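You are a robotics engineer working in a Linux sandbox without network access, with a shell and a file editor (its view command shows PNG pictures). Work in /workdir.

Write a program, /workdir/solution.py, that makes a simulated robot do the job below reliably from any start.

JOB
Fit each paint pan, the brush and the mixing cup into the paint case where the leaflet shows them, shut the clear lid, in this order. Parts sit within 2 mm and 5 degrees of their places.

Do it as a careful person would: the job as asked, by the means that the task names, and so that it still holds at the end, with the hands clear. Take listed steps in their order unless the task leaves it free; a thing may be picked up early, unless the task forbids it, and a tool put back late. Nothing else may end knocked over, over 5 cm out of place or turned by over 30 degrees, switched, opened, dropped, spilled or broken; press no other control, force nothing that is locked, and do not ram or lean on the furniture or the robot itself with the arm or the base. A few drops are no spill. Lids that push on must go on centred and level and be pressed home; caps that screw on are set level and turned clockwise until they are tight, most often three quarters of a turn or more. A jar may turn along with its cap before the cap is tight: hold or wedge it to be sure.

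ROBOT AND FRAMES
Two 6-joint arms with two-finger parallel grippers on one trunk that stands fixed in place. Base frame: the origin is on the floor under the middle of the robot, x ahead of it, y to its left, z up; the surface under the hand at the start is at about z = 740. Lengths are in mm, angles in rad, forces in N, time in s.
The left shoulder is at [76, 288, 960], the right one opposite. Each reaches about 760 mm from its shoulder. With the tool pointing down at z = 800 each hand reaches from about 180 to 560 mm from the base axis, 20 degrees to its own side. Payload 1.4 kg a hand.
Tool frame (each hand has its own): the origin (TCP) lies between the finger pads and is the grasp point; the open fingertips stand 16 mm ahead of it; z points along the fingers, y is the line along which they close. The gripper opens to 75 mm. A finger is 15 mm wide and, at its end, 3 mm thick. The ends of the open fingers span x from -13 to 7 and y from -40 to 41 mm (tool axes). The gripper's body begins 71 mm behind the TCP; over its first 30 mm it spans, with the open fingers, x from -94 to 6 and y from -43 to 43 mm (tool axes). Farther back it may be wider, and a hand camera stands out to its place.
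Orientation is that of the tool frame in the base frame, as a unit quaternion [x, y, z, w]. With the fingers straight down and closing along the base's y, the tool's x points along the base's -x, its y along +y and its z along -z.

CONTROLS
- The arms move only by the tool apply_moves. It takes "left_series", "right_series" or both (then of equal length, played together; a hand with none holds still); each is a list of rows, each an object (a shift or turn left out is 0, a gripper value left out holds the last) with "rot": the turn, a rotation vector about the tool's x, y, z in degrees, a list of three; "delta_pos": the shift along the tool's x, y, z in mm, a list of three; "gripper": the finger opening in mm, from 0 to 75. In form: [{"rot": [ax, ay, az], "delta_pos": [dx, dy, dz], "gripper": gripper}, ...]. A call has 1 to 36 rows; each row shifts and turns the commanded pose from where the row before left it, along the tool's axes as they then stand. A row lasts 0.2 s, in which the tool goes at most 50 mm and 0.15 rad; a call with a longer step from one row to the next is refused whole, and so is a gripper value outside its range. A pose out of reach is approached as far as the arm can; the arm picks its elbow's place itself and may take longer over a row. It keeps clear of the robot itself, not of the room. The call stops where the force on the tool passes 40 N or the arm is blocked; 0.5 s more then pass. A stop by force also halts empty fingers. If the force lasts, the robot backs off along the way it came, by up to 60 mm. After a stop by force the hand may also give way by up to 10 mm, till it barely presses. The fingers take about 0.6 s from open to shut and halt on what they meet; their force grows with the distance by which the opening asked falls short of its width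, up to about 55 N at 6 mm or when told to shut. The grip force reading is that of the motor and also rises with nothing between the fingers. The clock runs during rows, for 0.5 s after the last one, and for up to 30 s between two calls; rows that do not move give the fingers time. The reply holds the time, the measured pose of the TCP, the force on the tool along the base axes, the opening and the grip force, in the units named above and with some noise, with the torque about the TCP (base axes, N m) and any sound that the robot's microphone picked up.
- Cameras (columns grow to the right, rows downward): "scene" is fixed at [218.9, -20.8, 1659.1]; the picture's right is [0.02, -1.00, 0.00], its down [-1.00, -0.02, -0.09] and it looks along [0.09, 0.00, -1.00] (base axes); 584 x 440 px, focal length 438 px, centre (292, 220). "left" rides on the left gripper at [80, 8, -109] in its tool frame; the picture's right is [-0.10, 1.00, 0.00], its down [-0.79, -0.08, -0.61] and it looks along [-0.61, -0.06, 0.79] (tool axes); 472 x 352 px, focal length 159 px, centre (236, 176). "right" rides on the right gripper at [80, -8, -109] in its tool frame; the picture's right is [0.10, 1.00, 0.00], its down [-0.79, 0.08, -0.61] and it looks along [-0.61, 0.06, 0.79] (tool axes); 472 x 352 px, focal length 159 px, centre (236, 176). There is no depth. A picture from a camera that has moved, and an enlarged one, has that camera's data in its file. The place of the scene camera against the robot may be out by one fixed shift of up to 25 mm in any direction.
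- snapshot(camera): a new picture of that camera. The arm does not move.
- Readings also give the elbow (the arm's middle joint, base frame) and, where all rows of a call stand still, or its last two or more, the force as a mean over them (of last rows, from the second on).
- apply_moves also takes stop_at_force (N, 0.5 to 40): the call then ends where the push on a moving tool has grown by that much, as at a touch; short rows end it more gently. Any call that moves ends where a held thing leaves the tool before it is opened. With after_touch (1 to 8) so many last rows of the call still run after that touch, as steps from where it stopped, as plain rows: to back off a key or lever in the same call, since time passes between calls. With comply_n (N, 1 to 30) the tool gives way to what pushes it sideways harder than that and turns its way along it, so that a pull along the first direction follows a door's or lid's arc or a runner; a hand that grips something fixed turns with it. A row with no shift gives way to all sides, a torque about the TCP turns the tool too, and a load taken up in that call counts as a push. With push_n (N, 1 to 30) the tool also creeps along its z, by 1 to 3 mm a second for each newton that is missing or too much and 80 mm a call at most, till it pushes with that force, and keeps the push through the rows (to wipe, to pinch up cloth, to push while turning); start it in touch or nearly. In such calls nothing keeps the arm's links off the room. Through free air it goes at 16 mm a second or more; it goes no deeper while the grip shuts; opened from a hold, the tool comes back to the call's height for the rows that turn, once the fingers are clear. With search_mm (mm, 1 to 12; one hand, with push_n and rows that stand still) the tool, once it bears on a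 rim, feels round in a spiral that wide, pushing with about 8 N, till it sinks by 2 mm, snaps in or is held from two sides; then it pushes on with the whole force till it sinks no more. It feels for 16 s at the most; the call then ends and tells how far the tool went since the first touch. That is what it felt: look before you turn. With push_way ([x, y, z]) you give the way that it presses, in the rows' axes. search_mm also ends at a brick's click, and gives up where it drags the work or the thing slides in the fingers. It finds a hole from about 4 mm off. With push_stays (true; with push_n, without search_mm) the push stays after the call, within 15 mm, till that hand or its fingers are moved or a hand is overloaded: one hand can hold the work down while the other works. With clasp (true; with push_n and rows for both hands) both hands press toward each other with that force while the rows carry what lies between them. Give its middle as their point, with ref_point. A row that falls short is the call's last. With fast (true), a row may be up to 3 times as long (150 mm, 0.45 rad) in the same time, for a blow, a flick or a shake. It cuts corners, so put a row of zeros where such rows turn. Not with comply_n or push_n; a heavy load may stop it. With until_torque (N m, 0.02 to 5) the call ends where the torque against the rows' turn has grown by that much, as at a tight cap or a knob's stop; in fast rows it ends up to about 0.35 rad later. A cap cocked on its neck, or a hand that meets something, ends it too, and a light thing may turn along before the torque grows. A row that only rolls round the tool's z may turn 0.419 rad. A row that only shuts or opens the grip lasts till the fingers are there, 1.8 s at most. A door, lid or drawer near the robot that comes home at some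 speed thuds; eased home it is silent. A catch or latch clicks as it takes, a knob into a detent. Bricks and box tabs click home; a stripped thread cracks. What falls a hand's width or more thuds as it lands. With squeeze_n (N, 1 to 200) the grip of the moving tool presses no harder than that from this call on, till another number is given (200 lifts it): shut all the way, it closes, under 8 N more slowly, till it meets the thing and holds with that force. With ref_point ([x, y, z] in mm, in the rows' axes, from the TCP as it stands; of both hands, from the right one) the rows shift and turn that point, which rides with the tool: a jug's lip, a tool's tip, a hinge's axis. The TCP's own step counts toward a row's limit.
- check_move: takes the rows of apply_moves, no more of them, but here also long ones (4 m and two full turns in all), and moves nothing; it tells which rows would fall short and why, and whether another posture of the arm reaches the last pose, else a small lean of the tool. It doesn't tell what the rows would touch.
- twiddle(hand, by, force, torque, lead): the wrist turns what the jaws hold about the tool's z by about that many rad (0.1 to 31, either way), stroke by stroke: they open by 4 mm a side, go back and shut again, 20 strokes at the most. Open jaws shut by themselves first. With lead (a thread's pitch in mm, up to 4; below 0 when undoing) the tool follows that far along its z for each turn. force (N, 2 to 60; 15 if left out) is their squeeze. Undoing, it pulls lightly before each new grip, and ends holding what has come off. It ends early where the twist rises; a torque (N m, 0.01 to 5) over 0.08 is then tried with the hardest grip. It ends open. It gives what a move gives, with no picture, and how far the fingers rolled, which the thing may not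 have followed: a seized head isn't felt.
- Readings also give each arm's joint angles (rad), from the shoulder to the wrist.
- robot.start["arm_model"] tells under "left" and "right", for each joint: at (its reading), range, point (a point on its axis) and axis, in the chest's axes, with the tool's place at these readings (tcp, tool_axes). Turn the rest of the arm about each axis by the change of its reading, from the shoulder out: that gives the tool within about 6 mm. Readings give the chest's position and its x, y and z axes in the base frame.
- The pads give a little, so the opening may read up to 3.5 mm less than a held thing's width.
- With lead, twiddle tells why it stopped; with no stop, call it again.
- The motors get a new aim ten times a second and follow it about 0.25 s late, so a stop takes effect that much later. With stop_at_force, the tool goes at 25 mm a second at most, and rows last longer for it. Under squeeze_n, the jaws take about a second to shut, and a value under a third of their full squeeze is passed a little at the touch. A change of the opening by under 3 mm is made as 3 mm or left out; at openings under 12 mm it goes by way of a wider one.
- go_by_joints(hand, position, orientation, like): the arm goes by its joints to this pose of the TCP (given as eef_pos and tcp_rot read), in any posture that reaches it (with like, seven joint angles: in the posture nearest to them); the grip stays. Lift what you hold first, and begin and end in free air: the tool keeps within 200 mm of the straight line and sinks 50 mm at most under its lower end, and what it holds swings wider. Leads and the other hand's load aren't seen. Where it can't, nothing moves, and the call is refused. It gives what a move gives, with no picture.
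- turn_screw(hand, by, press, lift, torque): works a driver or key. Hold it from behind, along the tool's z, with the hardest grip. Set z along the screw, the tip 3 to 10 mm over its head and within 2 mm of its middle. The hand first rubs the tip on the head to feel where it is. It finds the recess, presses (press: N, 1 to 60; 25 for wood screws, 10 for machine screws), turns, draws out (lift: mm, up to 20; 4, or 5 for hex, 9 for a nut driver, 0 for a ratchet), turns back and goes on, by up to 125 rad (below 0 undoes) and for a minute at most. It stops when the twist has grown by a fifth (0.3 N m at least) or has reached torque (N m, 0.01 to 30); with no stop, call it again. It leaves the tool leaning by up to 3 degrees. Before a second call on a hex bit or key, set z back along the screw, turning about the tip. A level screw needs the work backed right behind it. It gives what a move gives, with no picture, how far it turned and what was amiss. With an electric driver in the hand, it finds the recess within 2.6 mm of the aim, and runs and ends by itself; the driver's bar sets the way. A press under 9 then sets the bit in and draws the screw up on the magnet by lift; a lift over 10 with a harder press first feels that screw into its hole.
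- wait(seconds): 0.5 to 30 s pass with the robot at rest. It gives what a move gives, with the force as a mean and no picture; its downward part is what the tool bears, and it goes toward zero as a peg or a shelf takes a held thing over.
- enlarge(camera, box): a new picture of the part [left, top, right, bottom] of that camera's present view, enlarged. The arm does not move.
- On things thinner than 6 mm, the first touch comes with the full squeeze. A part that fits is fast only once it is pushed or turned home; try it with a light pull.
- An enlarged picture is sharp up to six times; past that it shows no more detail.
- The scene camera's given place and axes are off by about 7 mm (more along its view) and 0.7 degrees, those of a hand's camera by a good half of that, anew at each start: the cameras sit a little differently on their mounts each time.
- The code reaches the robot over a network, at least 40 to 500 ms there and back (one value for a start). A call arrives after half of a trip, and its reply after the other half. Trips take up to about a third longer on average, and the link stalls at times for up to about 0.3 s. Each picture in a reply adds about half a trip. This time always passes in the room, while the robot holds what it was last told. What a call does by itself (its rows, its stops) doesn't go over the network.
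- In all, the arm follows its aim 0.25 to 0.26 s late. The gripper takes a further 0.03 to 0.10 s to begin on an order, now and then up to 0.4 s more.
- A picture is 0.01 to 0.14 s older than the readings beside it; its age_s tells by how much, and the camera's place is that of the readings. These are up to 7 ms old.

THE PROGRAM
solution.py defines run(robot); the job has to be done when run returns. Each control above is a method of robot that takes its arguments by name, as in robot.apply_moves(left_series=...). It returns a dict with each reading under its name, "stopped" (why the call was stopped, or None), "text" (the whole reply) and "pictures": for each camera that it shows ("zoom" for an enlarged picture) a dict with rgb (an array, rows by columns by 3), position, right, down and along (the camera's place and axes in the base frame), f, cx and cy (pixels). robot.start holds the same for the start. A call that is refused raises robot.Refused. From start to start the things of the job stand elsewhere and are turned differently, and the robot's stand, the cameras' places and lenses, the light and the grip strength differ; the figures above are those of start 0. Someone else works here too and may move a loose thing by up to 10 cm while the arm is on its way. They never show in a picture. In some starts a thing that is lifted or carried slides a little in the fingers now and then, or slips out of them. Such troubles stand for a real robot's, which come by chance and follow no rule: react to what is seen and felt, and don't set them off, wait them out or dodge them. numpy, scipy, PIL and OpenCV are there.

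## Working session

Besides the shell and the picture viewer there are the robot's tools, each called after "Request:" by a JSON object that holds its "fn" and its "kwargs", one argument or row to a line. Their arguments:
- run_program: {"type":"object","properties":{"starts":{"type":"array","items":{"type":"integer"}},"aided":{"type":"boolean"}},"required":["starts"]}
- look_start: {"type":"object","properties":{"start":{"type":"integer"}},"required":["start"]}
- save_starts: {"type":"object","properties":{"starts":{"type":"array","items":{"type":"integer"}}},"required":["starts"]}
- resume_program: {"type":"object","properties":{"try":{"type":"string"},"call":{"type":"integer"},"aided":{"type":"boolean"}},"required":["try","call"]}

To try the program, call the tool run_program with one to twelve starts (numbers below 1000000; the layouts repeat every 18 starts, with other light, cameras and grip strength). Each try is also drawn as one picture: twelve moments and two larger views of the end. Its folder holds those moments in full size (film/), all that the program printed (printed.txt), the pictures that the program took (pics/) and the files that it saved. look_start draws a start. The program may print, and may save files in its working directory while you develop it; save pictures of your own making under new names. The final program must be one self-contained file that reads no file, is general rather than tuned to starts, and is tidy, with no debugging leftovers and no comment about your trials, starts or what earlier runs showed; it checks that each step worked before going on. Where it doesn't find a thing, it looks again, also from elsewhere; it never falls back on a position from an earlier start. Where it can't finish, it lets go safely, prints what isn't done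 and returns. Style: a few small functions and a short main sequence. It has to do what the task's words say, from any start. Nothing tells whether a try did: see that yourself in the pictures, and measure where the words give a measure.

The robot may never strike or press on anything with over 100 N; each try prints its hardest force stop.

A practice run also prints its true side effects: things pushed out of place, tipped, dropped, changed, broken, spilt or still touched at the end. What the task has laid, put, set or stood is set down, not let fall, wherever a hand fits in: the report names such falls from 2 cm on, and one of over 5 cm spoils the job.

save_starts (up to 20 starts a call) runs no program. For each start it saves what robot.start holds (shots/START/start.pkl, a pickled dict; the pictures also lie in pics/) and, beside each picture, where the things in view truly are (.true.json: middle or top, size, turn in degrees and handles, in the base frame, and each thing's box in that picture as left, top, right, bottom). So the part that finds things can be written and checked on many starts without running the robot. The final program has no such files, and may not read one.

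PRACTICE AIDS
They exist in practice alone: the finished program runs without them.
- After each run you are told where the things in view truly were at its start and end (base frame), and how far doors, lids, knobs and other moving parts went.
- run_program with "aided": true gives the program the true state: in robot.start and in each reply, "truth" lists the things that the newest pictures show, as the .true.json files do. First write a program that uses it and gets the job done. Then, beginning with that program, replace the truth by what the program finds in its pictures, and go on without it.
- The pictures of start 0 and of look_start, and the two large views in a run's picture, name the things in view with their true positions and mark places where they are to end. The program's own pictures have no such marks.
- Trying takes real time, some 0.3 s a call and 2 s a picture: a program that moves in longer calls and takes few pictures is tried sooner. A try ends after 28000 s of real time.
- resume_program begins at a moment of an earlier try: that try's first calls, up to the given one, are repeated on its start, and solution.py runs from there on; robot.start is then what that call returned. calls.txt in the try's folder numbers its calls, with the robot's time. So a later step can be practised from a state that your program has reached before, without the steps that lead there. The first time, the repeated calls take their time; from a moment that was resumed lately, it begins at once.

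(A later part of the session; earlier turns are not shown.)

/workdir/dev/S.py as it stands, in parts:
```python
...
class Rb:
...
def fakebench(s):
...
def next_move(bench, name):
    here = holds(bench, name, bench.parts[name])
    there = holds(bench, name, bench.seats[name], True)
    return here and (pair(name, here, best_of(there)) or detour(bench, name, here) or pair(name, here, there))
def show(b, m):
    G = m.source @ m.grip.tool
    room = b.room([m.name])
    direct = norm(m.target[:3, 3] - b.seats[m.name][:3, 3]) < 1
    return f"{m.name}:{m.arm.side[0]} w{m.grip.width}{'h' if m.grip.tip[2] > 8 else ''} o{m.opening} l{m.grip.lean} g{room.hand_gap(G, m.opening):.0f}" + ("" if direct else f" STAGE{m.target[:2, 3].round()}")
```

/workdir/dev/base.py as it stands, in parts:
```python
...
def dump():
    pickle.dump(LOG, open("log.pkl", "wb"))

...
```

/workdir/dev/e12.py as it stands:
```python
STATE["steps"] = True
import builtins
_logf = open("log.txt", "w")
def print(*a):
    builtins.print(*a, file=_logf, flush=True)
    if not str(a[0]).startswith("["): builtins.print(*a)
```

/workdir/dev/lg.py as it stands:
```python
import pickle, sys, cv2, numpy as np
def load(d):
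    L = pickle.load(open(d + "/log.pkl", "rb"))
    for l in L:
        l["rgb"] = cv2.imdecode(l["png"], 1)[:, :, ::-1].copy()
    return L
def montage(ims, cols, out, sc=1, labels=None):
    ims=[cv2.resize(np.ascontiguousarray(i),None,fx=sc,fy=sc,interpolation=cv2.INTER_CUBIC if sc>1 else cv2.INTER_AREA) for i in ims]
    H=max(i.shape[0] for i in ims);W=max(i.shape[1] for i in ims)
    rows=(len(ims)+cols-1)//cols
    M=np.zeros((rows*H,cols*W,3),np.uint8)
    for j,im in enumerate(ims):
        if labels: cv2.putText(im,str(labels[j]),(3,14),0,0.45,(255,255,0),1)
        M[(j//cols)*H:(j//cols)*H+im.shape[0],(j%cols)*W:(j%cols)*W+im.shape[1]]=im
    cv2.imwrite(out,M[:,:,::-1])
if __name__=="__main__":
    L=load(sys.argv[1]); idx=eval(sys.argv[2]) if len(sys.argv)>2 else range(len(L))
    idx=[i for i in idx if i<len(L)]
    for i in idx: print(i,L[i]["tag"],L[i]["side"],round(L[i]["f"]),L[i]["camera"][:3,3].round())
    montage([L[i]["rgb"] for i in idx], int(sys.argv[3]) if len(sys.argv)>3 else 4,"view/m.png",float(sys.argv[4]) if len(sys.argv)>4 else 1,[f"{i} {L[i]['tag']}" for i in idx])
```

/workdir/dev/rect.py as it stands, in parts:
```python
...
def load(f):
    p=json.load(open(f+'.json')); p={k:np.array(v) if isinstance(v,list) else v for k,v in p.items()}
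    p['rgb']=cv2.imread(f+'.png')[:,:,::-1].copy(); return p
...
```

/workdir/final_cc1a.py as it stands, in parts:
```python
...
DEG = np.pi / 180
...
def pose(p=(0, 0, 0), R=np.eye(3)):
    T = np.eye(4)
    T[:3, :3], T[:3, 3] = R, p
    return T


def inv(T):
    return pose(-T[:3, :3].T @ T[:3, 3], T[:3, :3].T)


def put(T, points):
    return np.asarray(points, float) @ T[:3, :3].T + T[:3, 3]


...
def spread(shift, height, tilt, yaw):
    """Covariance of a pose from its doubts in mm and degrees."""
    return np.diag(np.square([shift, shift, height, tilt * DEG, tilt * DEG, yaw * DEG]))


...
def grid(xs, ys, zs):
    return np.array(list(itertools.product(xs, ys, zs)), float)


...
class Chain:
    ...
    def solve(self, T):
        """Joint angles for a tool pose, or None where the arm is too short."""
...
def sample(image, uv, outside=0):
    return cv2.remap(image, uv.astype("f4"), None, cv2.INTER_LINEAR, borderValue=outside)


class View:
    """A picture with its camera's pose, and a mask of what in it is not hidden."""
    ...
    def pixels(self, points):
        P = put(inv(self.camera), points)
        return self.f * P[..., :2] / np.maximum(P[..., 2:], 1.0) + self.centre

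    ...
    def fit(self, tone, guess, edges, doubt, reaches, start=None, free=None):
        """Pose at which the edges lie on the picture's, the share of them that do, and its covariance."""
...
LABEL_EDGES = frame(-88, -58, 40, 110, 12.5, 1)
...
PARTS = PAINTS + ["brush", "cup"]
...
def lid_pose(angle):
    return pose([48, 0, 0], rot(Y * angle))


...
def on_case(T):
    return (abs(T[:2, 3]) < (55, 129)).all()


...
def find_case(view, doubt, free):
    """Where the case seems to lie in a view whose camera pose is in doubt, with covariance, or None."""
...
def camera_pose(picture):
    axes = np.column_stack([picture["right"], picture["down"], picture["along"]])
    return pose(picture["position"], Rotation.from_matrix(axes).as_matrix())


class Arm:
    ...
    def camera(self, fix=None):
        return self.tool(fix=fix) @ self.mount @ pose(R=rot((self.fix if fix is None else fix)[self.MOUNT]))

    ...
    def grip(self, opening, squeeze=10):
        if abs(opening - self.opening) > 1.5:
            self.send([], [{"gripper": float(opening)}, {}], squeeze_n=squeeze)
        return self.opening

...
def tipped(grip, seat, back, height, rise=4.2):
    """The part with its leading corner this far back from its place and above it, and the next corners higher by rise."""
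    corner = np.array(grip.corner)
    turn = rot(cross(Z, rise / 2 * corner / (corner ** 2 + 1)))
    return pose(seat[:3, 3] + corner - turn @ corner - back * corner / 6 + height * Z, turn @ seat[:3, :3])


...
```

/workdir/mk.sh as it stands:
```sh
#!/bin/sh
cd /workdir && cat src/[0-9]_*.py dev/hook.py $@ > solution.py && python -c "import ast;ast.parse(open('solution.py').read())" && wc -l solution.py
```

```bash
cd /workdir && cat dev/t_plan.py; cat > dev/t_elbow.py <<'EOF'
exec(open("/workdir/dev/S.py").read())
Rb.wait = lambda self, seconds: self.start
s=int(sys.argv[1]); b=fakebench(s); out=[]
for name in PARTS:
    if name not in b.parts: continue
    for k in range(3):
        m=next_move(b,name)
        if not m:
            out.append(name+":blocked"); break
        for a in b.arms: a.parked = a is not m.arm
        if on_case(m.target):
            q=[m.arm.chain.solve(pose(m.arm.origin)@pose(h*Z)@tipped(m.grip,m.target,0,0,1)@m.grip.tool) for h in (0,20)]
            e=[-1 if x is None else round(x[2],2) for x in q]
            out.append(show(b,m)+f" e{e[0]}/{e[1]}"+("!!!" if e[1]<0.6 else "")); break
        out.append(show(b,m)); b.parts[name]=m.target
    b.parts[name]=b.seats[name]; b.done.add(name)
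print(s," | ".join(out))
EOF
nproc; seq 0 17 | OMP_NUM_THREADS=1 xargs -P 4 -n 1 python dev/t_elbow.py | sort -n | tee view/plan_old.txt
```

```text
exec(open("/workdir/dev/S.py").read())
import time
for s in eval(sys.argv[1]):
    b = fakebench(s); out = []; t = time.time()
    try:
        arm, path = plan_swing(b); out.append(f"lid {arm.side} {path[0][:3,2].round(2)} {path[-1][:3,2].round(2)}")
    except Trouble as e: out.append(f"FAIL {e}")
    for n in PARTS:
        if n not in b.parts: out.append(n + ":unknown"); continue
        for _ in range(3):
            try:
                m = next_move(b, n)
                if not m:
                    b.lid = 2.5 * DEG; here = holds(b, n, b.parts[n])
                    out.append(f"{n}:LID" if here else f"{n}:BLOCKED{b.parts[n][:2,3].round()}")
                    m = here and detour(b, n, here)
            except Trouble as e:
                out.append(f"FAIL {e}"); m = None
            if m and ('STAGE' in show(b, m) or abs(m.grip.lean) > 25 or m.grip.width == 24): out.append(show(b, m))
            b.lid = LID_OPEN
            b.parts[n] = m.target if m else b.seats[n]
            if norm(b.parts[n][:3, 3] - b.seats[n][:3, 3]) < 1: break
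    print(s, f"{time.time() - t:.0f}s", " | ".join(out), flush=True)
2
0 red:blocked | orange:blocked | yellow:r w36 o52 l22 g8 e1.22/1.19 | green:l w36 o52 l0 g8 e1.09/1.07 | blue:l w36 o52 l0 g8 e0.9/0.87 | purple:l w36 o52 l12 g8 e1.08/1.06 | brown:l w36 o52 l12 g8 e0.88/0.85 | black:r w36 o52 l0 g8 e1.4/1.38 | brush:r w12 o28 l-12 g2 STAGE[-120. -120.] | brush:r w12 o28 l0 g2 e1.12/1.1 | cup:r w32 o48 l0 g8 e1.61/1.59
1 red:r w24 o40 l12 g8 e1.05/1.02 | orange:l w36 o52 l0 g8 e1.13/1.1 | yellow:r w36h o52 l-30 g3 STAGE[-180.  -90.] | yellow:r w36 o52 l12 g8 e1.23/1.21 | green:l w36h o52 l42 g2 STAGE[ 30. 180.] | green:l w36 o52 l12 g8 e1.12/1.09 | blue:l w36 o48 l12 g7 e0.93/0.9 | purple:r w36 o52 l0 g8 e1.38/1.36 | brown:l w36 o52 l22 g8 e0.85/0.82 | black:r w36 o52 l-12 g7 e1.4/1.39 | brush:r w12 o28 l0 g2 e1.4/1.38 | cup:r w32 o48 l0 g8 e1.73/1.71
2 red:l w36 o52 l-30 g6 e1.87/1.86 | orange:l w36 o52 l0 g8 e1.69/1.67 | yellow:r w36 o52 l30 g8 STAGE[-90.  60.] | yellow:l w36 o52 l0 g8 e1.62/1.6 | green:l w36 o52 l0 g8 e1.54/1.51 | blue:l w36 o52 l0 g8 e1.44/1.42 | purple:r w24 o40 l0 g8 STAGE[-120. -120.] | purple:l w36 o52 l0 g8 e1.32/1.3 | brown:r w24h o40 l-30 g7 STAGE[-180.  -90.] | brown:l w36 o52 l0 g8 e1.18/1.16 | black:l w36 o52 l0 g8 e1.02/0.99 | brush:l w12 o28 l0 g2 e1.67/1.65 | cup:r w32 o48 l0 g8 e1.21/1.18
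3 red:r w36 o52 l42 g8 STAGE[-90.  60.] | red:l w36 o52 l0 g8 e1.46/1.44 | orange:l w36 o48 l12 g6 e1.51/1.49 | yellow:l w36 o52 l0 g8 e1.32/1.3 | green:l w36 o52 l0 g8 e1.22/1.2 | blue:l w36 o52 l0 g8 e1.11/1.08 | purple:r w36 o52 l0 g8 STAGE[-120. -120.] | purple:l w36 o52 l0 g8 e0.96/0.93 | brown:l w36 o52 l0 g8 e0.76/0.71 | black:l w36 o52 l12 g8 e0.95/0.92 | brush:r w12 o28 l0 g2 STAGE[ -90. -150.] | brush:l w12 o28 l0 g2 e1.65/1.63 | cup:r w32 o48 l0 g8 e1.01/0.98
4 red:r w36 o52 l0 g8 STAGE[-120. -120.] | red:l w24 o40 l12 g8 e1.31/1.29 | orange:l w36 o52 l0 g8 e1.02/1.0 | yellow:r w36 o52 l0 g8 STAGE[-120. -120.] | yellow:l w36 o52 l12 g8 e1.15/1.12 | green:l w36 o48 l12 g5 e1.02/0.99 | blue:l w36 o52 l12 g8 e0.84/0.8 | purple:r w36 o52 l12 g8 e1.05/1.02 | brown:l w36 o52 l22 g8 e0.77/0.73 | black:l w36 o52 l30 g8 e0.85/0.82 | brush:r w12 o28 l-12 g2 STAGE[-120. -120.] | brush:r w12 o28 l12 g2 e1.12/1.09 | cup:r w32 o48 l0 g8 e1.31/1.28
5 red:l w24 o40 l22 g8 e1.59/1.57 | orange:l w36 o52 l0 g8 e1.02/1.0 | yellow:r w36 o52 l0 g8 STAGE[-120. -120.] | yellow:l w36 o52 l12 g8 e1.15/1.12 | green:blocked | blue:l w36 o52 l12 g8 e0.84/0.8 | purple:blocked | brown:l w36 o52 l22 g8 e0.77/0.73 | black:l w36 o52 l30 g8 e0.85/0.82 | brush:l w12 o28 l12 g2 STAGE[-90. 150.] | brush:l w12 o28 l0 g2 e0.86/0.83 | cup:r w32 o48 l0 g8 e1.31/1.28
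6 red:l w24 o40 l12 g8 e1.23/1.2 | orange:l w36 o52 l0 g8 e1.01/0.98 | yellow:r w36 o48 l36 g6 STAGE[-90.  60.] | yellow:l w36 o52 l0 g8 e0.9/0.87 | green:l w36 o52 l0 g8 e0.75/0.71 | blue:l w36 o52 l12 g8 e0.89/0.86 | purple:r w24 o40 l0 g8 STAGE[ -60. -180.] | purple:l w36 o52 l22 g8 e0.98/0.95 | brown:l w36 o52 l22 g8 e0.86/0.82 | black:l w36 o52 l22 g8 e0.69/0.64 | brush:l w12 o28 l22 g2 e1.38/1.35 | cup:r w32 o48 l12 g8 e0.87/0.83
7 red:l w24 o40 l0 g8 e1.2/1.17 | orange:l w36 o52 l0 g8 e1.4/1.38 | yellow:l w36 o48 l0 g8 e1.32/1.3 | green:l w36 o52 l0 g8 e1.22/1.2 | blue:l w36 o52 l22 g8 e1.45/1.43 | purple:r w24 o40 l0 g8 STAGE[ -30. -180.] | purple:l w36 o52 l22 g8 e1.38/1.35 | brown:l w36 o52 l0 g8 e0.76/0.71 | black:l w36 o52 l12 g8 e0.95/0.92 | brush:l w12 o28 l0 g2 e1.65/1.63 | cup:r w32 o48 l42 g8 STAGE[  30. -180.] | cup:r w32 o48 l12 g8 e1.25/1.23
8 red:r w24 o40 l0 g8 STAGE[   0. -180.] | red:l w24 o40 l22 g8 e1.96/1.94 | orange:l w36 o52 l0 g8 e1.55/1.53 | yellow:r w36 o52 l0 g8 STAGE[-120. -120.] | yellow:l w36 o52 l0 g8 e1.46/1.44 | green:l w24 o40 l-22 g7 STAGE[-90.  60.] | green:l w36 o52 l0 g8 e1.35/1.32 | blue:l w36 o52 l0 g8 e1.21/1.19 | purple:l w24 o40 l0 g8 STAGE[-90.  60.] | purple:l w36 o52 l0 g8 e1.05/1.03 | brown:l w36 o52 l-36 g7 STAGE[-90.  60.] | brown:l w36 o52 l0 g8 e0.84/0.81 | black:l w36 o52 l12 g8 e1.04/1.01 | brush:l w12 o28 l0 g2 e1.47/1.45 | cup:r w32 o48 l0 g8 e1.43/1.41
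9 red:l w36 o52 l0 g8 e1.34/1.32 | orange:l w36 o52 l0 g8 e1.25/1.22 | yellow:r w36 o52 l0 g8 STAGE[-120. -120.] | yellow:l w36 o52 l0 g8 e1.13/1.11 | green:l w24 o40 l30 g8 STAGE[-60. 180.] | green:l w36 o52 l0 g8 e0.99/0.96 | blue:l w36 o52 l0 g8 e0.81/0.77 | purple:r w36 o52 l22 g8 e1.03/1.0 | brown:l w36 o52 l12 g8 e0.79/0.75 | black:l w36 o52 l22 g8 e0.93/0.9 | brush:l w12 o28 l0 g2 e1.18/1.16 | cup:l w32 o48 l12 g7 e0.98/0.95
10 red:l w36 o52 l0 g8 e1.34/1.31 | orange:l w36 o52 l0 g8 e1.24/1.22 | yellow:l w36 o52 l0 g8 e1.13/1.11 | green:l w36 o52 l0 g8 e0.99/0.96 | blue:l w36 o52 l0 g8 e0.8/0.77 | purple:r w36 o52 l22 g8 e1.03/1.0 | brown:l w36 o48 l12 g8 e0.79/0.75 | black:l w36 o52 l22 g8 e0.93/0.9 | brush:l w12 o28 l0 g2 e1.18/1.16 | cup:r w32 o48 l-22 g8 e1.18/1.16
11 red:r w24 o40 l12 g8 e1.05/1.02 | orange:l w36 o52 l0 g8 e1.13/1.1 | yellow:l w36 o52 l0 g2 e0.94/0.91 | green:l w36 o52 l22 g8 e1.36/1.33 | blue:l w36 o52 l12 g8 e0.93/0.9 | purple:blocked | brown:l w36 o52 l22 g8 e0.85/0.82 | black:l w36 o52 l30 g8 e0.93/0.91 | brush:r w12 o28 l0 g2 e1.4/1.38 | cup:r w32 o48 l0 g8 e1.73/1.71
12 red:r w36 o44 l30 g2 STAGE[-120. -120.] | red:l w36 o52 l0 g8 e1.46/1.44 | orange:l w36 o52 l0 g8 e1.4/1.38 | yellow:r w24 o40 l0 g8 STAGE[-120. -120.] | yellow:l w36 o52 l0 g8 e1.32/1.3 | green:l w36 o52 l0 g8 e1.23/1.2 | blue:l w36 o52 l0 g8 e1.11/1.08 | purple:l w36 o52 l12 g8 e1.22/1.19 | brown:l w36 o52 l12 g7 e1.1/1.07 | black:l w36 o52 l12 g8 e0.95/0.92 | brush:l w12 o28 l0 g2 e1.4/1.38 | cup:r w32 o48 l0 g8 e1.01/0.98
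13 red:l w24 o40 l0 g8 e1.29/1.27 | orange:blocked | yellow:r w36 o52 l0 g8 STAGE[-90.  60.] | yellow:l w36 o52 l0 g8 e1.25/1.22 | green:l w36 o52 l0 g8 e1.09/1.07 | blue:l w36 o52 l0 g8 e0.9/0.86 | purple:r w36 o52 l0 g8 e1.13/1.11 | brown:l w36 o52 l12 g8 e0.88/0.85 | black:l w36 o52 l22 g8 e1.02/1.0 | brush:l w12 o28 l-22 g2 STAGE[-120.  120.] | brush:l w12 o28 l0 g2 e1.22/1.2 | cup:r w32 o48 l0 g8 e1.6/1.58
14 red:l w24 o40 l0 g8 e1.54/1.52 | orange:l w36 o52 l0 g8 e1.69/1.67 | yellow:r w36 o52 l0 g8 STAGE[ -30. -180.] | yellow:l w36 o52 l12 g8 e1.75/1.73 | green:l w36 o48 l0 g5 e1.54/1.51 | blue:l w36 o52 l-22 g8 e0.96/0.94 | purple:l w36 o52 l0 g8 e1.32/1.3 | brown:l w36 o52 l12 g8 e1.43/1.41 | black:l w36 o52 l0 g8 e1.01/0.99 | brush:l w12 o28 l22 g2 e1.93/1.91 | cup:r w32 o48 l0 g8 e1.21/1.18
15 red:r w36 o52 l0 g8 STAGE[-180.   30.] | red:l w36 o52 l0 g8 e1.46/1.44 | orange:l w36 o52 l0 g8 e1.4/1.38 | yellow:l w36 o52 l22 g8 e1.55/1.53 | green:l w36 o52 l0 g8 e1.22/1.2 | blue:l w36 o52 l0 g8 e1.11/1.08 | purple:r w36 o52 l30 g8 STAGE[-90.  60.] | purple:l w36 o52 l0 g8 e0.96/0.93 | brown:l w36 o52 l12 g8 e1.1/1.07 | black:l w36 o48 l12 g5 e0.95/0.91 | brush:l w12 o28 l22 g2 e1.68/1.66 | cup:l w32 o48 l12 g8 e1.27/1.25
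16 red:r w36 o52 l0 g8 STAGE[ -90. -180.] | red:r w24 o40 l30 g8 e0.92/0.89 | orange:l w36 o52 l0 g8 e1.03/1.0 | yellow:l w36 o52 l0 g7 e0.85/0.82 | green:l w36 o52 l12 g8 e1.02/0.99 | blue:l w36 o52 l12 g8 e0.84/0.8 | purple:l w36 o52 l22 g8 e0.97/0.94 | brown:l w24 o40 l0 g8 STAGE[-90.  60.] | brown:l w36 o52 l22 g8 e0.77/0.73 | black:l w36 o52 l30 g8 e0.86/0.83 | brush:r w12 o28 l0 g2 STAGE[-120. -120.] | brush:r w12 o28 l12 g2 e1.12/1.09 | cup:r w32 o48 l0 g8 e1.31/1.28
17 red:r w36 o52 l36 g8 STAGE[ -30. -180.] | red:l w24 o40 l36 g8 e1.62/1.6 | orange:l w36 o52 l0 g8 e0.64/0.59!!! | yellow:r w36 o52 l12 g8 STAGE[-120. -120.] | yellow:l w36 o52 l22 g8 e0.6/0.54!!! | green:l w36 o52 l30 g8 e0.66/0.62 | blue:l w36 o52 l-22 g8 e0.71/0.69 | purple:l w36 o52 l36 g8 e0.6/0.55!!! | brown:l w24h o40 l30 g11 e0.85/0.82 | black:l w24h o40 l36 g10 e0.93/0.91 | brush:l w12 o28 l22 g2 e0.96/0.93 | cup:r w32 o48 l42 g8 STAGE[   0. -180.] | cup:r w32 o48 l22 g8 e0.92/0.89
```

```bash
cd /workdir && ls runs/036_start91/pics | grep png | sed 's/.png//' | sed -n 60,100p | tr '\n' ' '; cat dev/t_lid.py; cat dev/lg.py; ls runs/*/log.pkl | wc -l; ls runs/*/log.pkl | tail -40 | tr '\n' ' '
```

```text
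192_zoom 198_right 206_right 207_zoom 212_left 213_zoom 217_zoom 220_zoom 223_zoom 229_left 239_right 247_right 249_right 251_right 253_right 259_left 260_zoom 263_zoom 268_left 269_zoom 276_zoom 279_left 280_zoom 286_zoom 291_zoom 294_left 295_zoom 298_zoom 302_left 303_zoom 310_zoom 314_zoom 319_right 320_zoom 323_zoom 327_zoom 332_right 333_zoom 339_zoom 342_right 343_zoom exec(open("/workdir/dev/S.py").read())
L = load("runs/012_start0")
def lid(a): return pose([48, 0, 0], rot(Y * a * DEG))
def rect(v, T, xs, ys, z, s=0.25):
    gx, gy = np.meshgrid(np.arange(*xs, s), np.arange(*ys, s), indexing="ij")
    r = sample(v.raw, v.pixels(put(T, np.stack([gx, gy, z + 0 * gx], -1))))
    for x in range(xs[0], xs[1], 10): r[int((x - xs[0]) / s), ::6] = (255, 255, 0)
    for y in range(ys[0], ys[1], 10): r[::6, int((y - ys[0]) / s)] = (255, 255, 0)
    return r
ims = []
for i, a in ((9, 130), (12, 130), (16, 0), (6, 130)):
    ims.append(rect(mkview(L[i]), lid(a), (-110, -30), (20, 130), 12.5))
for i, a in ((10, 130), (13, 130), (15, 0), (7, 130)):
    ims.append(rect(mkview(L[i]), lid(a), (-110, -80), (-30, 30), 12.5, 0.14))
montage(ims, 4, "view/m.png")
import pickle, sys, cv2, numpy as np
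def load(d):
    L = pickle.load(open(d + "/log.pkl", "rb"))
    for l in L:
        l["rgb"] = cv2.imdecode(l["png"], 1)[:, :, ::-1].copy()
    return L
def montage(ims, cols, out, sc=1, labels=None):
    ims=[cv2.resize(np.ascontiguousarray(i),None,fx=sc,fy=sc,interpolation=cv2.INTER_CUBIC if sc>1 else cv2.INTER_AREA) for i in ims]
    H=max(i.shape[0] for i in ims);W=max(i.shape[1] for i in ims)
    rows=(len(ims)+cols-1)//cols
    M=np.zeros((rows*H,cols*W,3),np.uint8)
    for j,im in enumerate(ims):
        if labels: cv2.putText(im,str(labels[j]),(3,14),0,0.45,(255,255,0),1)
        M[(j//cols)*H:(j//cols)*H+im.shape[0],(j%cols)*W:(j%cols)*W+im.shape[1]]=im
    cv2.imwrite(out,M[:,:,::-1])
if __name__=="__main__":
    L=load(sys.argv[1]); idx=eval(sys.argv[2]) if len(sys.argv)>2 else range(len(L))
    idx=[i for i in idx if i<len(L)]
    for i in idx: print(i,L[i]["tag"],L[i]["side"],round(L[i]["f"]),L[i]["camera"][:3,3].round())
    montage([L[i]["rgb"] for i in idx], int(sys.argv[3]) if len(sys.argv)>3 else 4,"view/m.png",float(sys.argv[4]) if len(sys.argv)>4 else 1,[f"{i} {L[i]['tag']}" for i in idx])
52
runs/025_start29/log.pkl runs/025_start30/log.pkl runs/026_start31/log.pkl runs/026_start32/log.pkl runs/026_start33/log.pkl runs/026_start34/log.pkl runs/027_start32/log.pkl runs/027_start33/log.pkl runs/028_start33/log.pkl runs/028_start36/log.pkl runs/028_start38/log.pkl runs/028_start40/log.pkl runs/028_start44/log.pkl runs/028_start46/log.pkl runs/028_start50/log.pkl runs/028_start53/log.pkl runs/029_start36/log.pkl runs/029_start55/log.pkl runs/029_start57/log.pkl runs/029_start59/log.pkl runs/029_start60/log.pkl runs/029_start61/log.pkl runs/029_start63/log.pkl runs/029_start65/log.pkl runs/029_start66/log.pkl runs/029_start67/log.pkl runs/029_start70/log.pkl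 runs/029_start71/log.pkl runs/032_start23/log.pkl runs/032_start59/log.pkl runs/033_start59/log.pkl runs/033_start72/log.pkl runs/033_start73/log.pkl runs/033_start77/log.pkl runs/033_start82/log.pkl runs/033_start83/log.pkl runs/033_start85/log.pkl runs/033_start89/log.pkl runs/034_start17/log.pkl runs/035_start17/log.pkl 
```

```bash
cd /workdir && cat > dev/t_elb2.py <<'EOF'
import pickle,glob,numpy as np
for f in sorted(glob.glob("/workdir/runs/0[23][89235]_*/sends.pkl")):
    S=pickle.load(open(f,"rb"))
    e=[(round(s["q"][2],2),round(s["goal"][2],2),s["held"][0] if s["held"] else None) for s in S if "slide_in" in s["tag"]]
    if e: print(f.split("/")[-2],sorted(e)[:1], sum(x[0]<0.6 for x in e))
EOF
python dev/t_elb2.py | sed 's/np.float64//g'
cat > dev/t_lab.py <<'EOF'
exec(open("/workdir/dev/S.py").read())
from PIL import Image
o=np.array([415,-50,756.]); V=[]
for r,ns in (("039_start109",(253,256,258,260)),("036_start91",(247,249,251,253))):
    for n in ns:
        f=f"/workdir/runs/{r}/pics/{n}_right.png"
        p=json.load(open(f[:-3]+"json")); p["rgb"]=np.array(Image.open(f).convert("RGB"))
        v=View(p,pose(-o)@camera_pose(p))
        c=None
        for k in range(4):
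            c=c or find_case(v,spread(15,10,3,3),v.free)
        if not c: print(r,n,"no case"); continue
        v.camera=inv(c[0])@v.camera; V.append((r,n,p,v.camera))
        inside = grid([-85, -73, -61], np.linspace(44, 106, 8), [12.5])
        outside = np.r_[grid([-93, -53], np.linspace(44, 106, 8), [12.5]), grid([-80, -66], [35, 115], [12.5])]
        sc=[]
        for angle in np.arange(132)*DEG:
            a, b = (sample(v.tone["purple"], v.pixels(put(lid_pose(angle), points))[None])[0] for points in (inside, outside))
            sc.append(np.percentile(a, 35) - np.percentile(b, 75) + 0.2 * (a.mean() - b.mean()))
        T, share, _ = v.fit("purple", lid_pose(np.argmax(sc)*DEG), lambda eye: LABEL_EDGES, np.diag(np.square([0.3, 1, 0.1, 1e-4, 4 * DEG, 1e-4])), (8, 5, 3, 2))
        print(r,n,np.argmax(sc),round(max(sc),1),round(share,2),"best below 110:",round(max(sc[:110]),1),v.camera[:3,3].round())
pickle.dump(V,open("/workdir/dev/lab.pkl","wb"))
EOF
python dev/t_lab.py; grep -h " lid " runs/0[23]*/log.txt | awk '$4>60' | head -30
```

```text
022_start17 [((0.67), (0.67), 'orange')] 0
023_start17 [((0.72), (0.72), 'yellow')] 0
023_start8 [((0.79), (0.77), 'brown')] 0
025_start25 [((0.8), (0.78), 'brown')] 0
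025_start27 [((0.75), (0.72), 'brown')] 0
025_start29 [((0.92), (0.92), 'yellow')] 0
025_start30 [((0.98), (0.97), 'black')] 0
028_start33 [((1.06), (1.07), 'black')] 0
028_start38 [((1.02), (1.01), 'black')] 0
028_start40 [((0.86), (0.85), 'brown')] 0
028_start44 [((0.73), (0.74), 'green')] 0
028_start46 [((0.7), (0.71), 'blue')] 0
028_start50 [((0.88), (0.88), 'blue')] 0
028_start53 [((0.59), (0.6), 'green')] 1
029_start36 [((0.74), (0.75), 'brown')] 0
029_start55 [((0.83), (0.85), 'brown')] 0
029_start57 [((0.72), (0.68), 'brown')] 0
029_start59 [((0.65), (0.69), 'green')] 0
029_start60 [((0.61), (0.6), 'blue')] 0
029_start61 [((0.84), (0.83), 'brown')] 0
029_start63 [((0.7), (0.7), 'brown')] 0
029_start65 [((0.55), (0.6), 'black')] 1
029_start66 [((0.98), (0.98), 'black')] 0
029_start67 [((0.67), (0.67), 'red')] 0
029_start70 [((0.62), (0.56), 'purple')] 0
029_start71 [((0.62), (0.61), 'blue')] 0
033_start59 [((0.71), (0.71), 'green')] 0
033_start72 [((0.75), (0.75), 'brown')] 0
033_start73 [((0.89), (0.89), 'brown')] 0
033_start77 [((0.63), (0.64), 'green')] 0
033_start82 [((0.71), (0.67), 'blue')] 0
033_start83 [((0.63), (0.6), 'black')] 0
033_start85 [((0.89), (0.89), 'brown')] 0
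033_start89 [((0.57), (0.6), 'green')] 3
039_start109 253 no case
039_start109 256 no case
039_start109 258 no case
039_start109 260 127 6.1 0.25 best below 110: 6.0 [-168.    7.  172.]
036_start91 247 no case
036_start91 249 4 9.0 0.21 best below 110: 9.0 [-175.   71.  116.]
036_start91 251 no case
036_start91 253 no case
Done: all parts are in their places and the lid is shut.
Done: all parts are in their places and the lid is shut.
Done: all parts are in their places and the lid is shut.
Done: all parts are in their places and the lid is shut.
[852s #115] lid 129.0 []
Done: all parts are in their places and the lid is shut.
Done: all parts are in their places and the lid is shut.
Done: all parts are in their places and the lid is shut.
[345s #34] lid 127.9 []
Done: all parts are in their places and the lid is shut.
Done: all parts are in their places and the lid is shut.
Done: all parts are in their places and the lid is shut.
Done: all parts are in their places and the lid is shut.
Done: all parts are in their places and the lid is shut.
Done: all parts are in their places and the lid is shut.
[596s #68] lid 128.9 []
Done: all parts are in their places and the lid is shut.
Done: all parts are in their places and the lid is shut.
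[339s #32] lid 128.9 []
Done: all parts are in their places and the lid is shut.
Done: all parts are in their places and the lid is shut.
Done: all parts are in their places and the lid is shut.
[131s #17] down right 94 [0.4 1.9 2.3] lid 2.5 case [465.0, -1.0, 749.0] y-90.0 t0 []
[171s #20] up right 50 [-2.7  3.8  0. ] lid 49.9 case [466.0, 0.0, 749.0] y-90.0 t0 []
[174s #20] up right 70 [-1.5 -0.1 -1.4] lid 73.4 case [466.0, 0.0, 749.0] y-90.0 t0 []
[176s #20] up right 78 [-1.7 -1.1 -2.5] lid 81.9 case [466.0, 0.0, 749.0] y-90.0 t0 []
[178s #20] up right 86 [-1.  -0.9 -2.4] lid 90.6 case [466.0, 0.0, 749.0] y-90.0 t0 []
[179s #20] up right 94 [-1.3 -1.  -1.5] lid 130.0 case [465.0, -1.0, 749.0] y-90.0 t0 []
[181s #20] up right 106 [-2.1 -2.2 -2.6] lid 130.0 case [465.0, -1.0, 749.0] y-90.0 t0 []
[185s #20] up right 122 [2.9 3.8 6.5] lid 130.0 case [465.0, -1.0, 749.0] y-90.0 t0 []
```

```bash
cd /workdir && ./mk.sh dev/e12.py
```

```text
1627 solution.py
```

Request:
{"fn": "run_program", "kwargs": {
  "starts": [109,114],
  "aided": true
}}

```text
start 109: the program ran to its end; ended at 1030 s after 405 calls; force stops 0; side effects: none; picture: runs/040_start109/film.png
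truly, at the start (base frame, mm): red paint pan middle [436.0, -264.0, 747.0], turned 178.0 degrees; orange paint pan middle [519.0, 155.0, 747.0], turned -94.0 degrees; yellow paint pan middle [213.0, -135.0, 747.0], turned 44.0 degrees; green paint pan middle [531.0, 86.0, 747.0], turned -81.0 degrees; blue paint pan middle [329.0, 19.0, 747.0], turned -52.0 degrees; purple paint pan middle [309.0, -270.0, 747.0], turned -70.0 degrees; brown paint pan middle [418.0, 214.0, 747.0], turned -103.0 degrees; black paint pan middle [254.0, 18.0, 747.0], turned 4.0 degrees; paint brush middle [430.0, -372.0, 746.0], turned 175.0 degrees; mixing cup middle [300.0, -165.0, 748.0], turned -140.0 degrees; clear lid middle [501.0, -50.0, 787.0], turned to 130.0 degrees (shut 0.0, open 130.0); paint case middle [415.0, -50.0, 749.0], turned -90.0 degrees; leaflet middle [680.0, 42.0, 873.0], turned -91.0 degrees
truly, at the end (base frame, mm): red paint pan middle [434.0, 48.0, 756.0], turned 90.0 degrees; orange paint pan middle [434.0, 20.0, 756.0], turned -90.0 degrees; yellow paint pan middle [435.0, -8.0, 756.0], turned 90.0 degrees; green paint pan middle [434.0, -36.0, 756.0], turned 90.0 degrees; blue paint pan middle [434.0, -64.0, 756.0], turned -90.0 degrees; purple paint pan middle [434.0, -92.0, 756.0], turned 90.0 degrees; brown paint pan middle [434.0, -120.0, 756.0], turned -90.0 degrees; black paint pan middle [434.0, -147.0, 756.0], turned -90.0 degrees; paint brush middle [391.0, -22.0, 758.0], turned -90.0 degrees; mixing cup middle [391.0, -136.0, 757.0], turned -171.0 degrees; clear lid middle [414.0, -50.0, 765.0], turned to -0.0 degrees (shut 0.0, open 130.0); paint case middle [414.0, -50.0, 749.0], turned -90.0 degrees
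truly, parts that move: clear lid turns from 0 (shut) to 130 (open) degrees: 130 at the start, -0 to 130 on the way, -0 at the end
Done: all parts are in their places and the lid is shut.

start 114: the program ran to its end; ended at 967 s after 431 calls; force stops 0; side effects: none; picture: runs/040_start114/film.png
truly, at the start (base frame, mm): red paint pan middle [336.0, -126.0, 747.0], turned 61.0 degrees; orange paint pan middle [371.0, 318.0, 747.0], turned -157.0 degrees; yellow paint pan middle [579.0, -67.0, 747.0], turned 177.0 degrees; green paint pan middle [478.0, 382.0, 747.0], turned -74.0 degrees; blue paint pan middle [490.0, 312.0, 747.0], turned 42.0 degrees; purple paint pan middle [418.0, -235.0, 747.0], turned -34.0 degrees; brown paint pan middle [346.0, 208.0, 747.0], turned -119.0 degrees; black paint pan middle [548.0, 334.0, 747.0], turned 51.0 degrees; paint brush middle [406.0, -92.0, 746.0], turned -86.0 degrees; mixing cup middle [472.0, -154.0, 748.0], turned 121.0 degrees; clear lid middle [601.0, 100.0, 787.0], turned to 130.0 degrees (shut 0.0, open 130.0)
truly, at the end (base frame, mm): red paint pan middle [534.0, 198.0, 756.0], turned 90.0 degrees; orange paint pan middle [535.0, 170.0, 756.0], turned 90.0 degrees; yellow paint pan middle [535.0, 142.0, 756.0], turned -90.0 degrees; green paint pan middle [535.0, 115.0, 756.0], turned -90.0 degrees; blue paint pan middle [535.0, 86.0, 756.0], turned -90.0 degrees; purple paint pan middle [535.0, 59.0, 756.0], turned -90.0 degrees; brown paint pan middle [535.0, 31.0, 756.0], turned 90.0 degrees; black paint pan middle [536.0, 3.0, 756.0], turned -90.0 degrees; paint brush middle [492.0, 129.0, 758.0], turned -90.0 degrees; mixing cup middle [492.0, 14.0, 757.0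], turned 127.0 degrees; clear lid middle [514.0, 100.0, 765.0], turned to -0.0 degrees (shut 0.0, open 130.0); paint case middle [515.0, 100.0, 749.0], turned -90.0 degrees
truly, parts that move: clear lid turns from 0 (shut) to 130 (open) degrees: 130 at the start, -0 to 130 on the way, -0 at the end
Trying again: a pose is out of reach.
Done: all parts are in their places and the lid is shut.
```

```bash
cd /workdir && cp final_cc1a.py solution.py; awk '/MOVE cup/{f=1} f' runs/040_start114/log.txt | cut -c1-210 | head -60; grep -n "lid\|cal " runs/040_start109/log.txt | cut -c1-160; python - <<'EOF'
import pickle,numpy as np
np.set_printoptions(precision=2,suppress=True,linewidth=200)
S=pickle.load(open("/workdir/runs/040_start114/sends.pkl","rb"))
for s in S:
    if s["held"] and s["held"][0]=="cup": print(s["t"],s["tag"],s["goal"],s["q"])
EOF
```

```text
[809s #117] MOVE cup right w32 o48 lean 12 tip 7.5 [ -48. -259.  -16.] -> [-23. -86.  -6.] 30
[824s #119]    sight_loose cup [ -42.3 -254.6  -16.4] yaw 25.0 tilt [-0.1 -0. ] | guess [ -48.2 -258.9  -16. ] sh 1.00 op 48.4 true [ -42. -255.  -16.] yaw 121.0 tilt 0.0
[828s #119]        lower want [ -45.4 -256.     8.2] got [ -44.3 -256.     9.4] F [0.0, 0.2, 3.0]
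[829s #120]    sight_loose cup [ -42.3 -255.2  -16.9] yaw 25.0 tilt [-0.6 -0.1] | guess [ -42.4 -254.6  -16.4] sh 0.99 op 48.4 true [ -42. -255.  -16.] yaw 121.0 tilt 0.0
[832s #120]        lower want [ -45.4 -256.6    7.7] got [ -44.4 -256.2    8.1] F [0.8, 0.1, 3.5]
[833s #121]    sight_loose cup [ -42.5 -255.1  -16.9] yaw 25.0 tilt [-0.8  0.1] | guess [ -42.4 -255.2  -16.9] sh 1.00 op 48.4 true [ -42. -255.  -16.] yaw 121.0 tilt 0.0
[840s #123]    sight_held cup [-23.8 -84.6  19.2] yaw 29.8 tilt [-11.4 -10.4] | guess [-24.5 -85.   19.2] sh 0.94 op 31.2 true [-27. -88.  15.] yaw 128.0 tilt 14.0
[844s #123]        lower want [-21.5 -84.5   2. ] got [-20.2 -84.8   4.4] yaw 29.3 tilt [-10.7 -10.6] F [1.6, 0.8, 2.1]
[846s #123]        slide_in want [-33.8 -84.2  -2.2] got [-24.4 -83.8   0.1] yaw 29.4 tilt [ -9.6 -10.7] F [-1.2, -2.4, 2.0]
[848s #123]        slide_in want [-30.2 -97.6  -4.1] got [-23.2 -86.3  -0.4] yaw 29.2 tilt [-10.3  -9.7] F [-0.1, -0.3, 2.4]
[850s #123]        slide_in want [-30.2 -93.1  -8.4] got [-23.2 -84.6  -2.8] yaw 29.3 tilt [-10.3 -10. ] F [1.5, 0.8, 2.5]
[859s #123]        slide_in want [-24.9 -88.   -8.3] got [-29.5 -94.   -3.9] yaw 28.8 tilt [-1.1 -0.9] F [-7.8, -7.2, 3.0]
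[859s #124]   cal right False [-0.  0. -0.  0.  0.  0.]
[859s #124]    sight_held cup [-28.2 -92.1  -5.2] yaw 29.0 tilt [7.1 0.4] | guess [-29.5 -94.   -3.9] sh 0.62 op 31.2 true [-23. -86.  -7.] yaw 127.0 tilt 2.0
Trying again: a pose is out of reach.
[863s #125]   cal right False [ 0.  0. -0.  0.  0.  0.]
[863s #125]    in_seat cup [-22.5 -90.   -9.8] yaw -0.5 tilt [7.2 7.4] | guess [-23.  -86.   -6.5] sh 0.65 op 48.1 true [-23. -86.  -7.] yaw 127.0 tilt 0.0
[870s #127]    in_seat cup [-23.1 -85.8  -6.7] yaw 0.0 tilt [-3.2  1.1] | guess [-23.  -86.   -6.5] sh 0.88 op 74.9 true [-23. -86.  -7.] yaw 127.0 tilt 0.0
[874s #129]   cal right False [ 0. -0. -0.  0.  0.  0.]
[874s #129]    in_seat red [19.6 97.8 -6.6] yaw 90.2 tilt [-0.2 -0.3] | guess [20.  98.  -6.5] sh 1.00 op 74.9 true [20. 98. -7.] yaw 90.0 tilt 0.0
[874s #130]   cal right False [ 0. -0. -0.  0.  0.  0.]
[874s #130]    in_seat orange [19.4 69.3 -6.2] yaw 90.1 tilt [ 0.2 -0.2] | guess [20.  70.  -6.5] sh 1.00 op 74.9 true [20. 70. -7.] yaw 90.0 tilt 0.0
[874s #131]   cal right False [ 0. -0. -0.  0.  0.  0.]
[874s #131]    in_seat yellow [19.1 41.4 -5.9] yaw 90.0 tilt [ 0.2 -0.2] | guess [20.  42.  -6.5] sh 1.00 op 74.9 true [20. 42. -7.] yaw -90.0 tilt 0.0
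[874s #132]   cal right False [ 0. -0. -0.  0.  0.  0.]
[874s #132]    in_seat green [19.5 13.5 -6.5] yaw 89.8 tilt [-0.2 -0.1] | guess [20.  14.  -6.5] sh 1.00 op 74.9 true [20. 14. -7.] yaw -90.0 tilt 0.0
[874s #133]   cal right False [ 0. -0. -0.  0.  0.  0.]
[874s #133]    in_seat blue [ 19.7 -14.7  -6.6] yaw 89.9 tilt [-0.2 -0.1] | guess [ 20.  -14.   -6.5] sh 1.00 op 74.9 true [ 20. -14.  -7.] yaw -90.0 tilt 0.0
[874s #134]   cal right False [ 0. -0. -0.  0.  0.  0.]
[874s #134]    in_seat purple [ 19.9 -42.7  -6.8] yaw 90.0 tilt [-0.3 -0.3] | guess [ 20.  -42.   -6.5] sh 1.00 op 74.9 true [ 20. -41.  -7.] yaw -90.0 tilt 0.0
[874s #135]   cal right False [ 0. -0. -0.  0.  0.  0.]
[874s #135]    in_seat brown [ 20.  -70.9  -7.1] yaw 90.2 tilt [-0.3 -0.5] | guess [ 20.  -70.   -6.5] sh 1.00 op 74.9 true [ 20. -69.  -7.] yaw 90.0 tilt 0.0
[874s #136]   cal right False [ 0. -0. -0.  0.  0.  0.]
[874s #136]    in_seat black [ 20.1 -98.9  -6.8] yaw 90.0 tilt [-0.1 -0.3] | guess [ 20.  -98.   -6.5] sh 1.00 op 74.9 true [ 21. -97.  -7.] yaw -90.0 tilt 0.0
[874s #137]    in_seat brush [-22.9  28.2   2. ] yaw -90.0 tilt [0.  0.2] | guess [-23.  28.   2.] sh 0.95 op 74.9 true [-23.  29.  -5.] yaw -90.0 tilt 11.0
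[874s #138]   cal right False [ 0. -0.  0.  0.  0.  0.]
[874s #138]    in_seat cup [-22.7 -87.6  -7.7] yaw 0.0 tilt [-1.8  2.3] | guess [-23.  -86.   -6.5] sh 0.88 op 74.9 true [-23. -86.  -7.] yaw 127.0 tilt 0.0
[925s #141] lid 2.0 [2.6]
[957s #143] lid -0.4 [-0.0]
Done: all parts are in their places and the lid is shut.
[967s #143] end
2:[13s #3]   cal left True [-14.66   5.76   1.96  -1.33   1.82  -1.49]
3:[27s #5]   cal left True [ 2.17  5.19 -1.71  0.57  0.18  0.2 ]
5:[45s #8]   cal right True [-3.17  1.27  3.07 -0.37 -1.99 -2.48]
15:[173s #31]        slide_in want [10.6 99.9  0.1] got [ 18.4 100.4   0.7] yaw -89.4 tilt [ -5.6 -10.3] F [1.5, -0.7, 1.7]
16:[175s #31]        slide_in want [14.1 86.3 -2.1] got [19.4 96.9 -0.1] yaw -89.9 tilt [-6.2 -9.1] F [0.8, 0.0, 1.3]
17:[177s #31]        slide_in want [14.  90.9 -8. ] got [19.3 98.4 -2.4] yaw -90.0 tilt [-6.1 -9.5] F [0.2, 0.1, 3.6]
18:[181s #31]        slide_in want [17.4 95.4 -9.1] got [19.2 97.1 -4.9] yaw -90.3 tilt [-1.5 -2.6] F [-8.8, -8.7, 2.8]
30:[235s #39]        slide_in want [10.4 67.8  0.8] got [19.6 69.1  0.4] yaw -90.4 tilt [-6.   9.7] F [-0.2, 2.3, 0.9]
31:[238s #39]        slide_in want [13.8 81.5 -1.1] got [20.  72.3 -0.3] yaw -90.2 tilt [-6.3  8.8] F [-1.0, 0.8, 1.4]
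32:[239s #39]        slide_in want [13.9 77.  -7.9] got [20.  70.9 -1.7] yaw -90.3 tilt [-6.2  9.1] F [-2.1, 2.0, 4.7]
33:[243s #39]        slide_in want [17.5 72.4 -8.9] got [20.5 70.5 -4.5] yaw -90.1 tilt [-1.8  2.4] F [-7.1, 6.5, 3.0]
49:[348s #51]        slide_in want [10.5 40.6 -0.9] got [18.4 41.2  0.5] yaw 89.5 tilt [-5.6  9.4] F [2.7, 0.2, 2.5]
50:[350s #51]        slide_in want [13.5 54.1 -2.2] got [19.3 42.9 -1.4] yaw 89.5 tilt [-5.5  8.5] F [3.5, 0.4, 3.1]
51:[352s #51]        slide_in want [13.6 49.5 -7.6] got [19.4 42.5 -3. ] yaw 89.4 tilt [-5.5  8.6] F [-3.7, -5.8, 4.6]
52:[355s #51]        slide_in want [16.1 45.5 -9.9] got [20.2 42.2 -5.4] yaw 90.0 tilt [-1.6  2.3] F [6.8, 5.6, 1.9]
57:[426s #58] lid 2.1 [2.6]
59:[445s #59]   cal left False [-0. -0. -0.  0.  0.  0.]
63:[526s #64] lid 130.6 [130.0]
70:[570s #69]        slide_in want [10.4 11.8 -0.8] got [19.  11.6  1.3] yaw -90.7 tilt [-5.8 10.2] F [-0.8, 2.9, 2.4]
71:[572s #69]        slide_in want [13.9 25.3 -2.6] got [19.7 13.9  0.8] yaw -90.6 tilt [-6.3  9.2] F [-1.1, 1.6, 1.8]
72:[574s #69]        slide_in want [13.9 20.8 -7.8] got [20.2 12.9 -1.9] yaw -90.6 tilt [-6.2  9.5] F [-2.0, 2.0, 3.4]
73:[578s #69]        slide_in want [17.4 16.6 -9. ] got [21.3 12.5 -3.3] yaw -89.9 tilt [-1.8  2.7] F [-7.5, 8.7, 2.3]
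84:[618s #77]        slide_in want [ 10.2 -16.1  -0.8] got [ 18.7 -14.9   0.7] yaw -90.6 tilt [-5.6 10. ] F [-0.4, 0.7, 1.6]
85:[621s #77]        slide_in want [13.8 -2.6 -2.6] got [ 19.3 -13.3   0.5] yaw -90.5 tilt [-6.   9.4] F [0.9, 0.4, 2.1]
86:[623s #77]        slide_in want [13.8 -7.1 -8. ] got [ 19.3 -14.8  -0.9] yaw -90.6 tilt [-6.1  9.8] F [1.9, -0.6, 3.6]
87:[627s #77]        slide_in want [ 17.5 -11.6  -9. ] got [ 20.9 -15.1  -3.8] yaw -90.0 tilt [-1.6  2.9] F [-8.7, 9.9, 1.1]
96:[687s #84]        slide_in want [ 10.5 -43.3  -0.2] got [ 19.  -43.   -0.4] yaw 89.5 tilt [-6.1  9.8] F [-1.7, -3.2, 1.1]
97:[689s #84]        slide_in want [ 13.5 -29.7  -4.5] got [ 19.6 -41.1  -1.8] yaw 89.3 tilt [-5.9  8.9] F [-4.7, -8.2, 3.1]
98:[691s #84]        slide_in want [ 13.7 -34.5  -9.9] got [ 20.2 -41.   -2.8] yaw 89.3 tilt [-6.   8.9] F [-0.3, -2.3, 3.6]
99:[694s #84]        slide_in want [ 16.4 -38.2 -10.3] got [ 20.6 -41.4  -5.6] yaw 90.4 tilt [-1.7  2.4] F [6.5, 5.7, -0.7]
109:[744s #91]        slide_in want [ 10.3 -72.1  -2.1] got [ 19.9 -72.8   2.2] yaw -90.8 tilt [-5.8 10.4] F [-0.5, 3.5, 3.2]
110:[746s #91]        slide_in want [ 13.8 -58.6  -6.6] got [ 20.7 -71.6   1.4] yaw -90.7 tilt [-6.4  9.6] F [-2.9, 2.3, 2.5]
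111:[748s #91]        slide_in want [ 13.8 -63.2  -9.5] got [ 20.8 -72.7  -1.1] yaw -90.6 tilt [-6.3 10. ] F [-1.1, 1.9, 3.9]
112:[753s #91]        slide_in want [ 17.5 -67.5  -9.3] got [ 21.1 -72.3  -3.4] yaw -89.8 tilt [-1.5  2.7] F [-9.2, 11.2, 0.9]
117:[781s #94]   cal right False [ 0. -0. -0.  0.  0.  0.]
121:[798s #98]   cal right False [ 0.  0. -0.  0.  0.  0.]
124:[805s #98]        slide_in want [ 10.7 -99.5   1.2] got [  18.4 -100.7    1.1] yaw -90.6 tilt [-5.5 10. ] F [0.6, -0.9, 1.8]
125:[807s #98]        slide_in want [ 13.8 -85.8   6.9] got [ 19.4 -95.6   1.6] yaw -90.6 tilt [-5.6  8.4] F [-1.2, -1.9, 3.4]
126:[809s #98]        slide_in want [ 13.9 -90.2  -1.7] got [ 19.7 -96.7  -2.1] yaw -90.6 tilt [-5.6  8.5] F [-0.7, -2.4, 3.5]
127:[812s #98]        slide_in want [ 17.3 -94.2  -7.2] got [ 19.9 -96.9  -5.1] yaw -89.9 tilt [-1.5  1.7] F [-6.9, 0.5, 4.2]
128:[812s #99]   cal right False [-0.  0.  0.  0.  0.  0.]
130:[818s #100]   cal right False [ 0.  0. -0.  0.  0.  0.]
133:[834s #101]   cal right False [-0. -0.  0.  0.  0.  0.]
140:[863s #105]        slide_in want [-23.  28.   6.] got [-23.1  28.4   5.2] yaw -90.1 tilt [-0.2 -0.3] F [0.9, -0.3, 2.6]
141:[864s #105]        slide_in want [-23.  28.   6.] got [-23.1  28.4   5.2] yaw -90.1 tilt [-0.2 -0.3] F [1.1, 0.3, 4.0]
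142:[866s #105]        slide_in want [-23.  28.  -1.] got [-22.7  28.3   2.3] yaw -90.1 tilt [-0.3 -0.3] F [0.7, -0.4, 4.7]
143:[867s #105]        slide_in want [-23.  28.  -1.] got [-22.7  28.3   2.3] yaw -90.1 tilt [-0.3 -0.3] F [0.0, 0.3, 5.6]
154:[908s #113]        slide_in want [-33.5 -84.3   2.2] got [-25.6 -84.    1.3] yaw -1.0 tilt [ -9.4 -10.7] F [4.0, -0.6, 1.6]
155:[911s #113]        slide_in want [-30.1 -98.1  -0.5] got [-25.3 -85.9   0.5] yaw -1.5 tilt [-9.7 -9.4] F [-0.7, 0.7, 3.0]
156:[913s #113]        slide_in want [-30.1 -93.4  -6.7] got [-23.7 -84.7  -0.6] yaw -1.5 tilt [-10.2  -9.7] F [1.3, -0.6, 4.7]
157:[917s #113]        slide_in want [-25.  -88.3  -8.2] got [-23.4 -86.   -5.4] yaw -0.3 tilt [-2.3 -2.2] F [-5.9, -4.4, 2.2]
158:[917s #114]   cal right False [-0.  0. -0.  0.  0.  0.]
161:[928s #117]   cal right False [0. 0. 0. 0. 0. 0.]
163:[928s #118]   cal right False [0. 0. 0. 0. 0. 0.]
165:[928s #119]   cal right False [0. 0. 0. 0. 0. 0.]
167:[928s #120]   cal right False [0. 0. 0. 0. 0. 0.]
169:[928s #121]   cal right False [0. 0. 0. 0. 0. 0.]
171:[928s #122]   cal right False [0. 0. 0. 0. 0. 0.]
173:[928s #123]   cal right False [0. 0. 0. 0. 0. 0.]
175:[928s #124]   cal right False [0. 0. 0. 0. 0. 0.]
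179:[977s #129] lid 2.1 [2.6]
180:[1018s #133] lid -0.4 [-0.0]
181:Done: all parts are in their places and the lid is shut.
837.7 carry/pick/follow [ 0.35  0.82  1.39  0.8   1.58 -0.17] [ 0.35  0.84  1.38  0.8   1.58 -0.18]
840.4 insert/go/drive [0.61 0.96 1.16 0.62 1.57 0.02] [0.61 0.96 1.17 0.63 1.57 0.02]
844.0 insert/slide_in/lower [0.61 1.01 1.14 0.62 1.56 0.02] [0.61 1.01 1.14 0.62 1.56 0.02]
846.0 carry/insert/slide_in [0.61 1.02 1.14 0.65 1.52 0.02] [0.61 1.02 1.14 0.62 1.55 0.02]
848.2 carry/insert/slide_in [0.61 1.02 1.14 0.67 1.59 0.02] [0.61 1.01 1.14 0.62 1.57 0.02]
849.8 carry/insert/slide_in [0.61 1.02 1.15 0.64 1.57 0.02] [0.61 1.02 1.14 0.62 1.57 0.02]
858.8 carry/insert/slide_in [0.62 1.37 0.42 1.18 1.6  0.02] [0.62 1.37 0.4  1.22 1.61 0.03]
```

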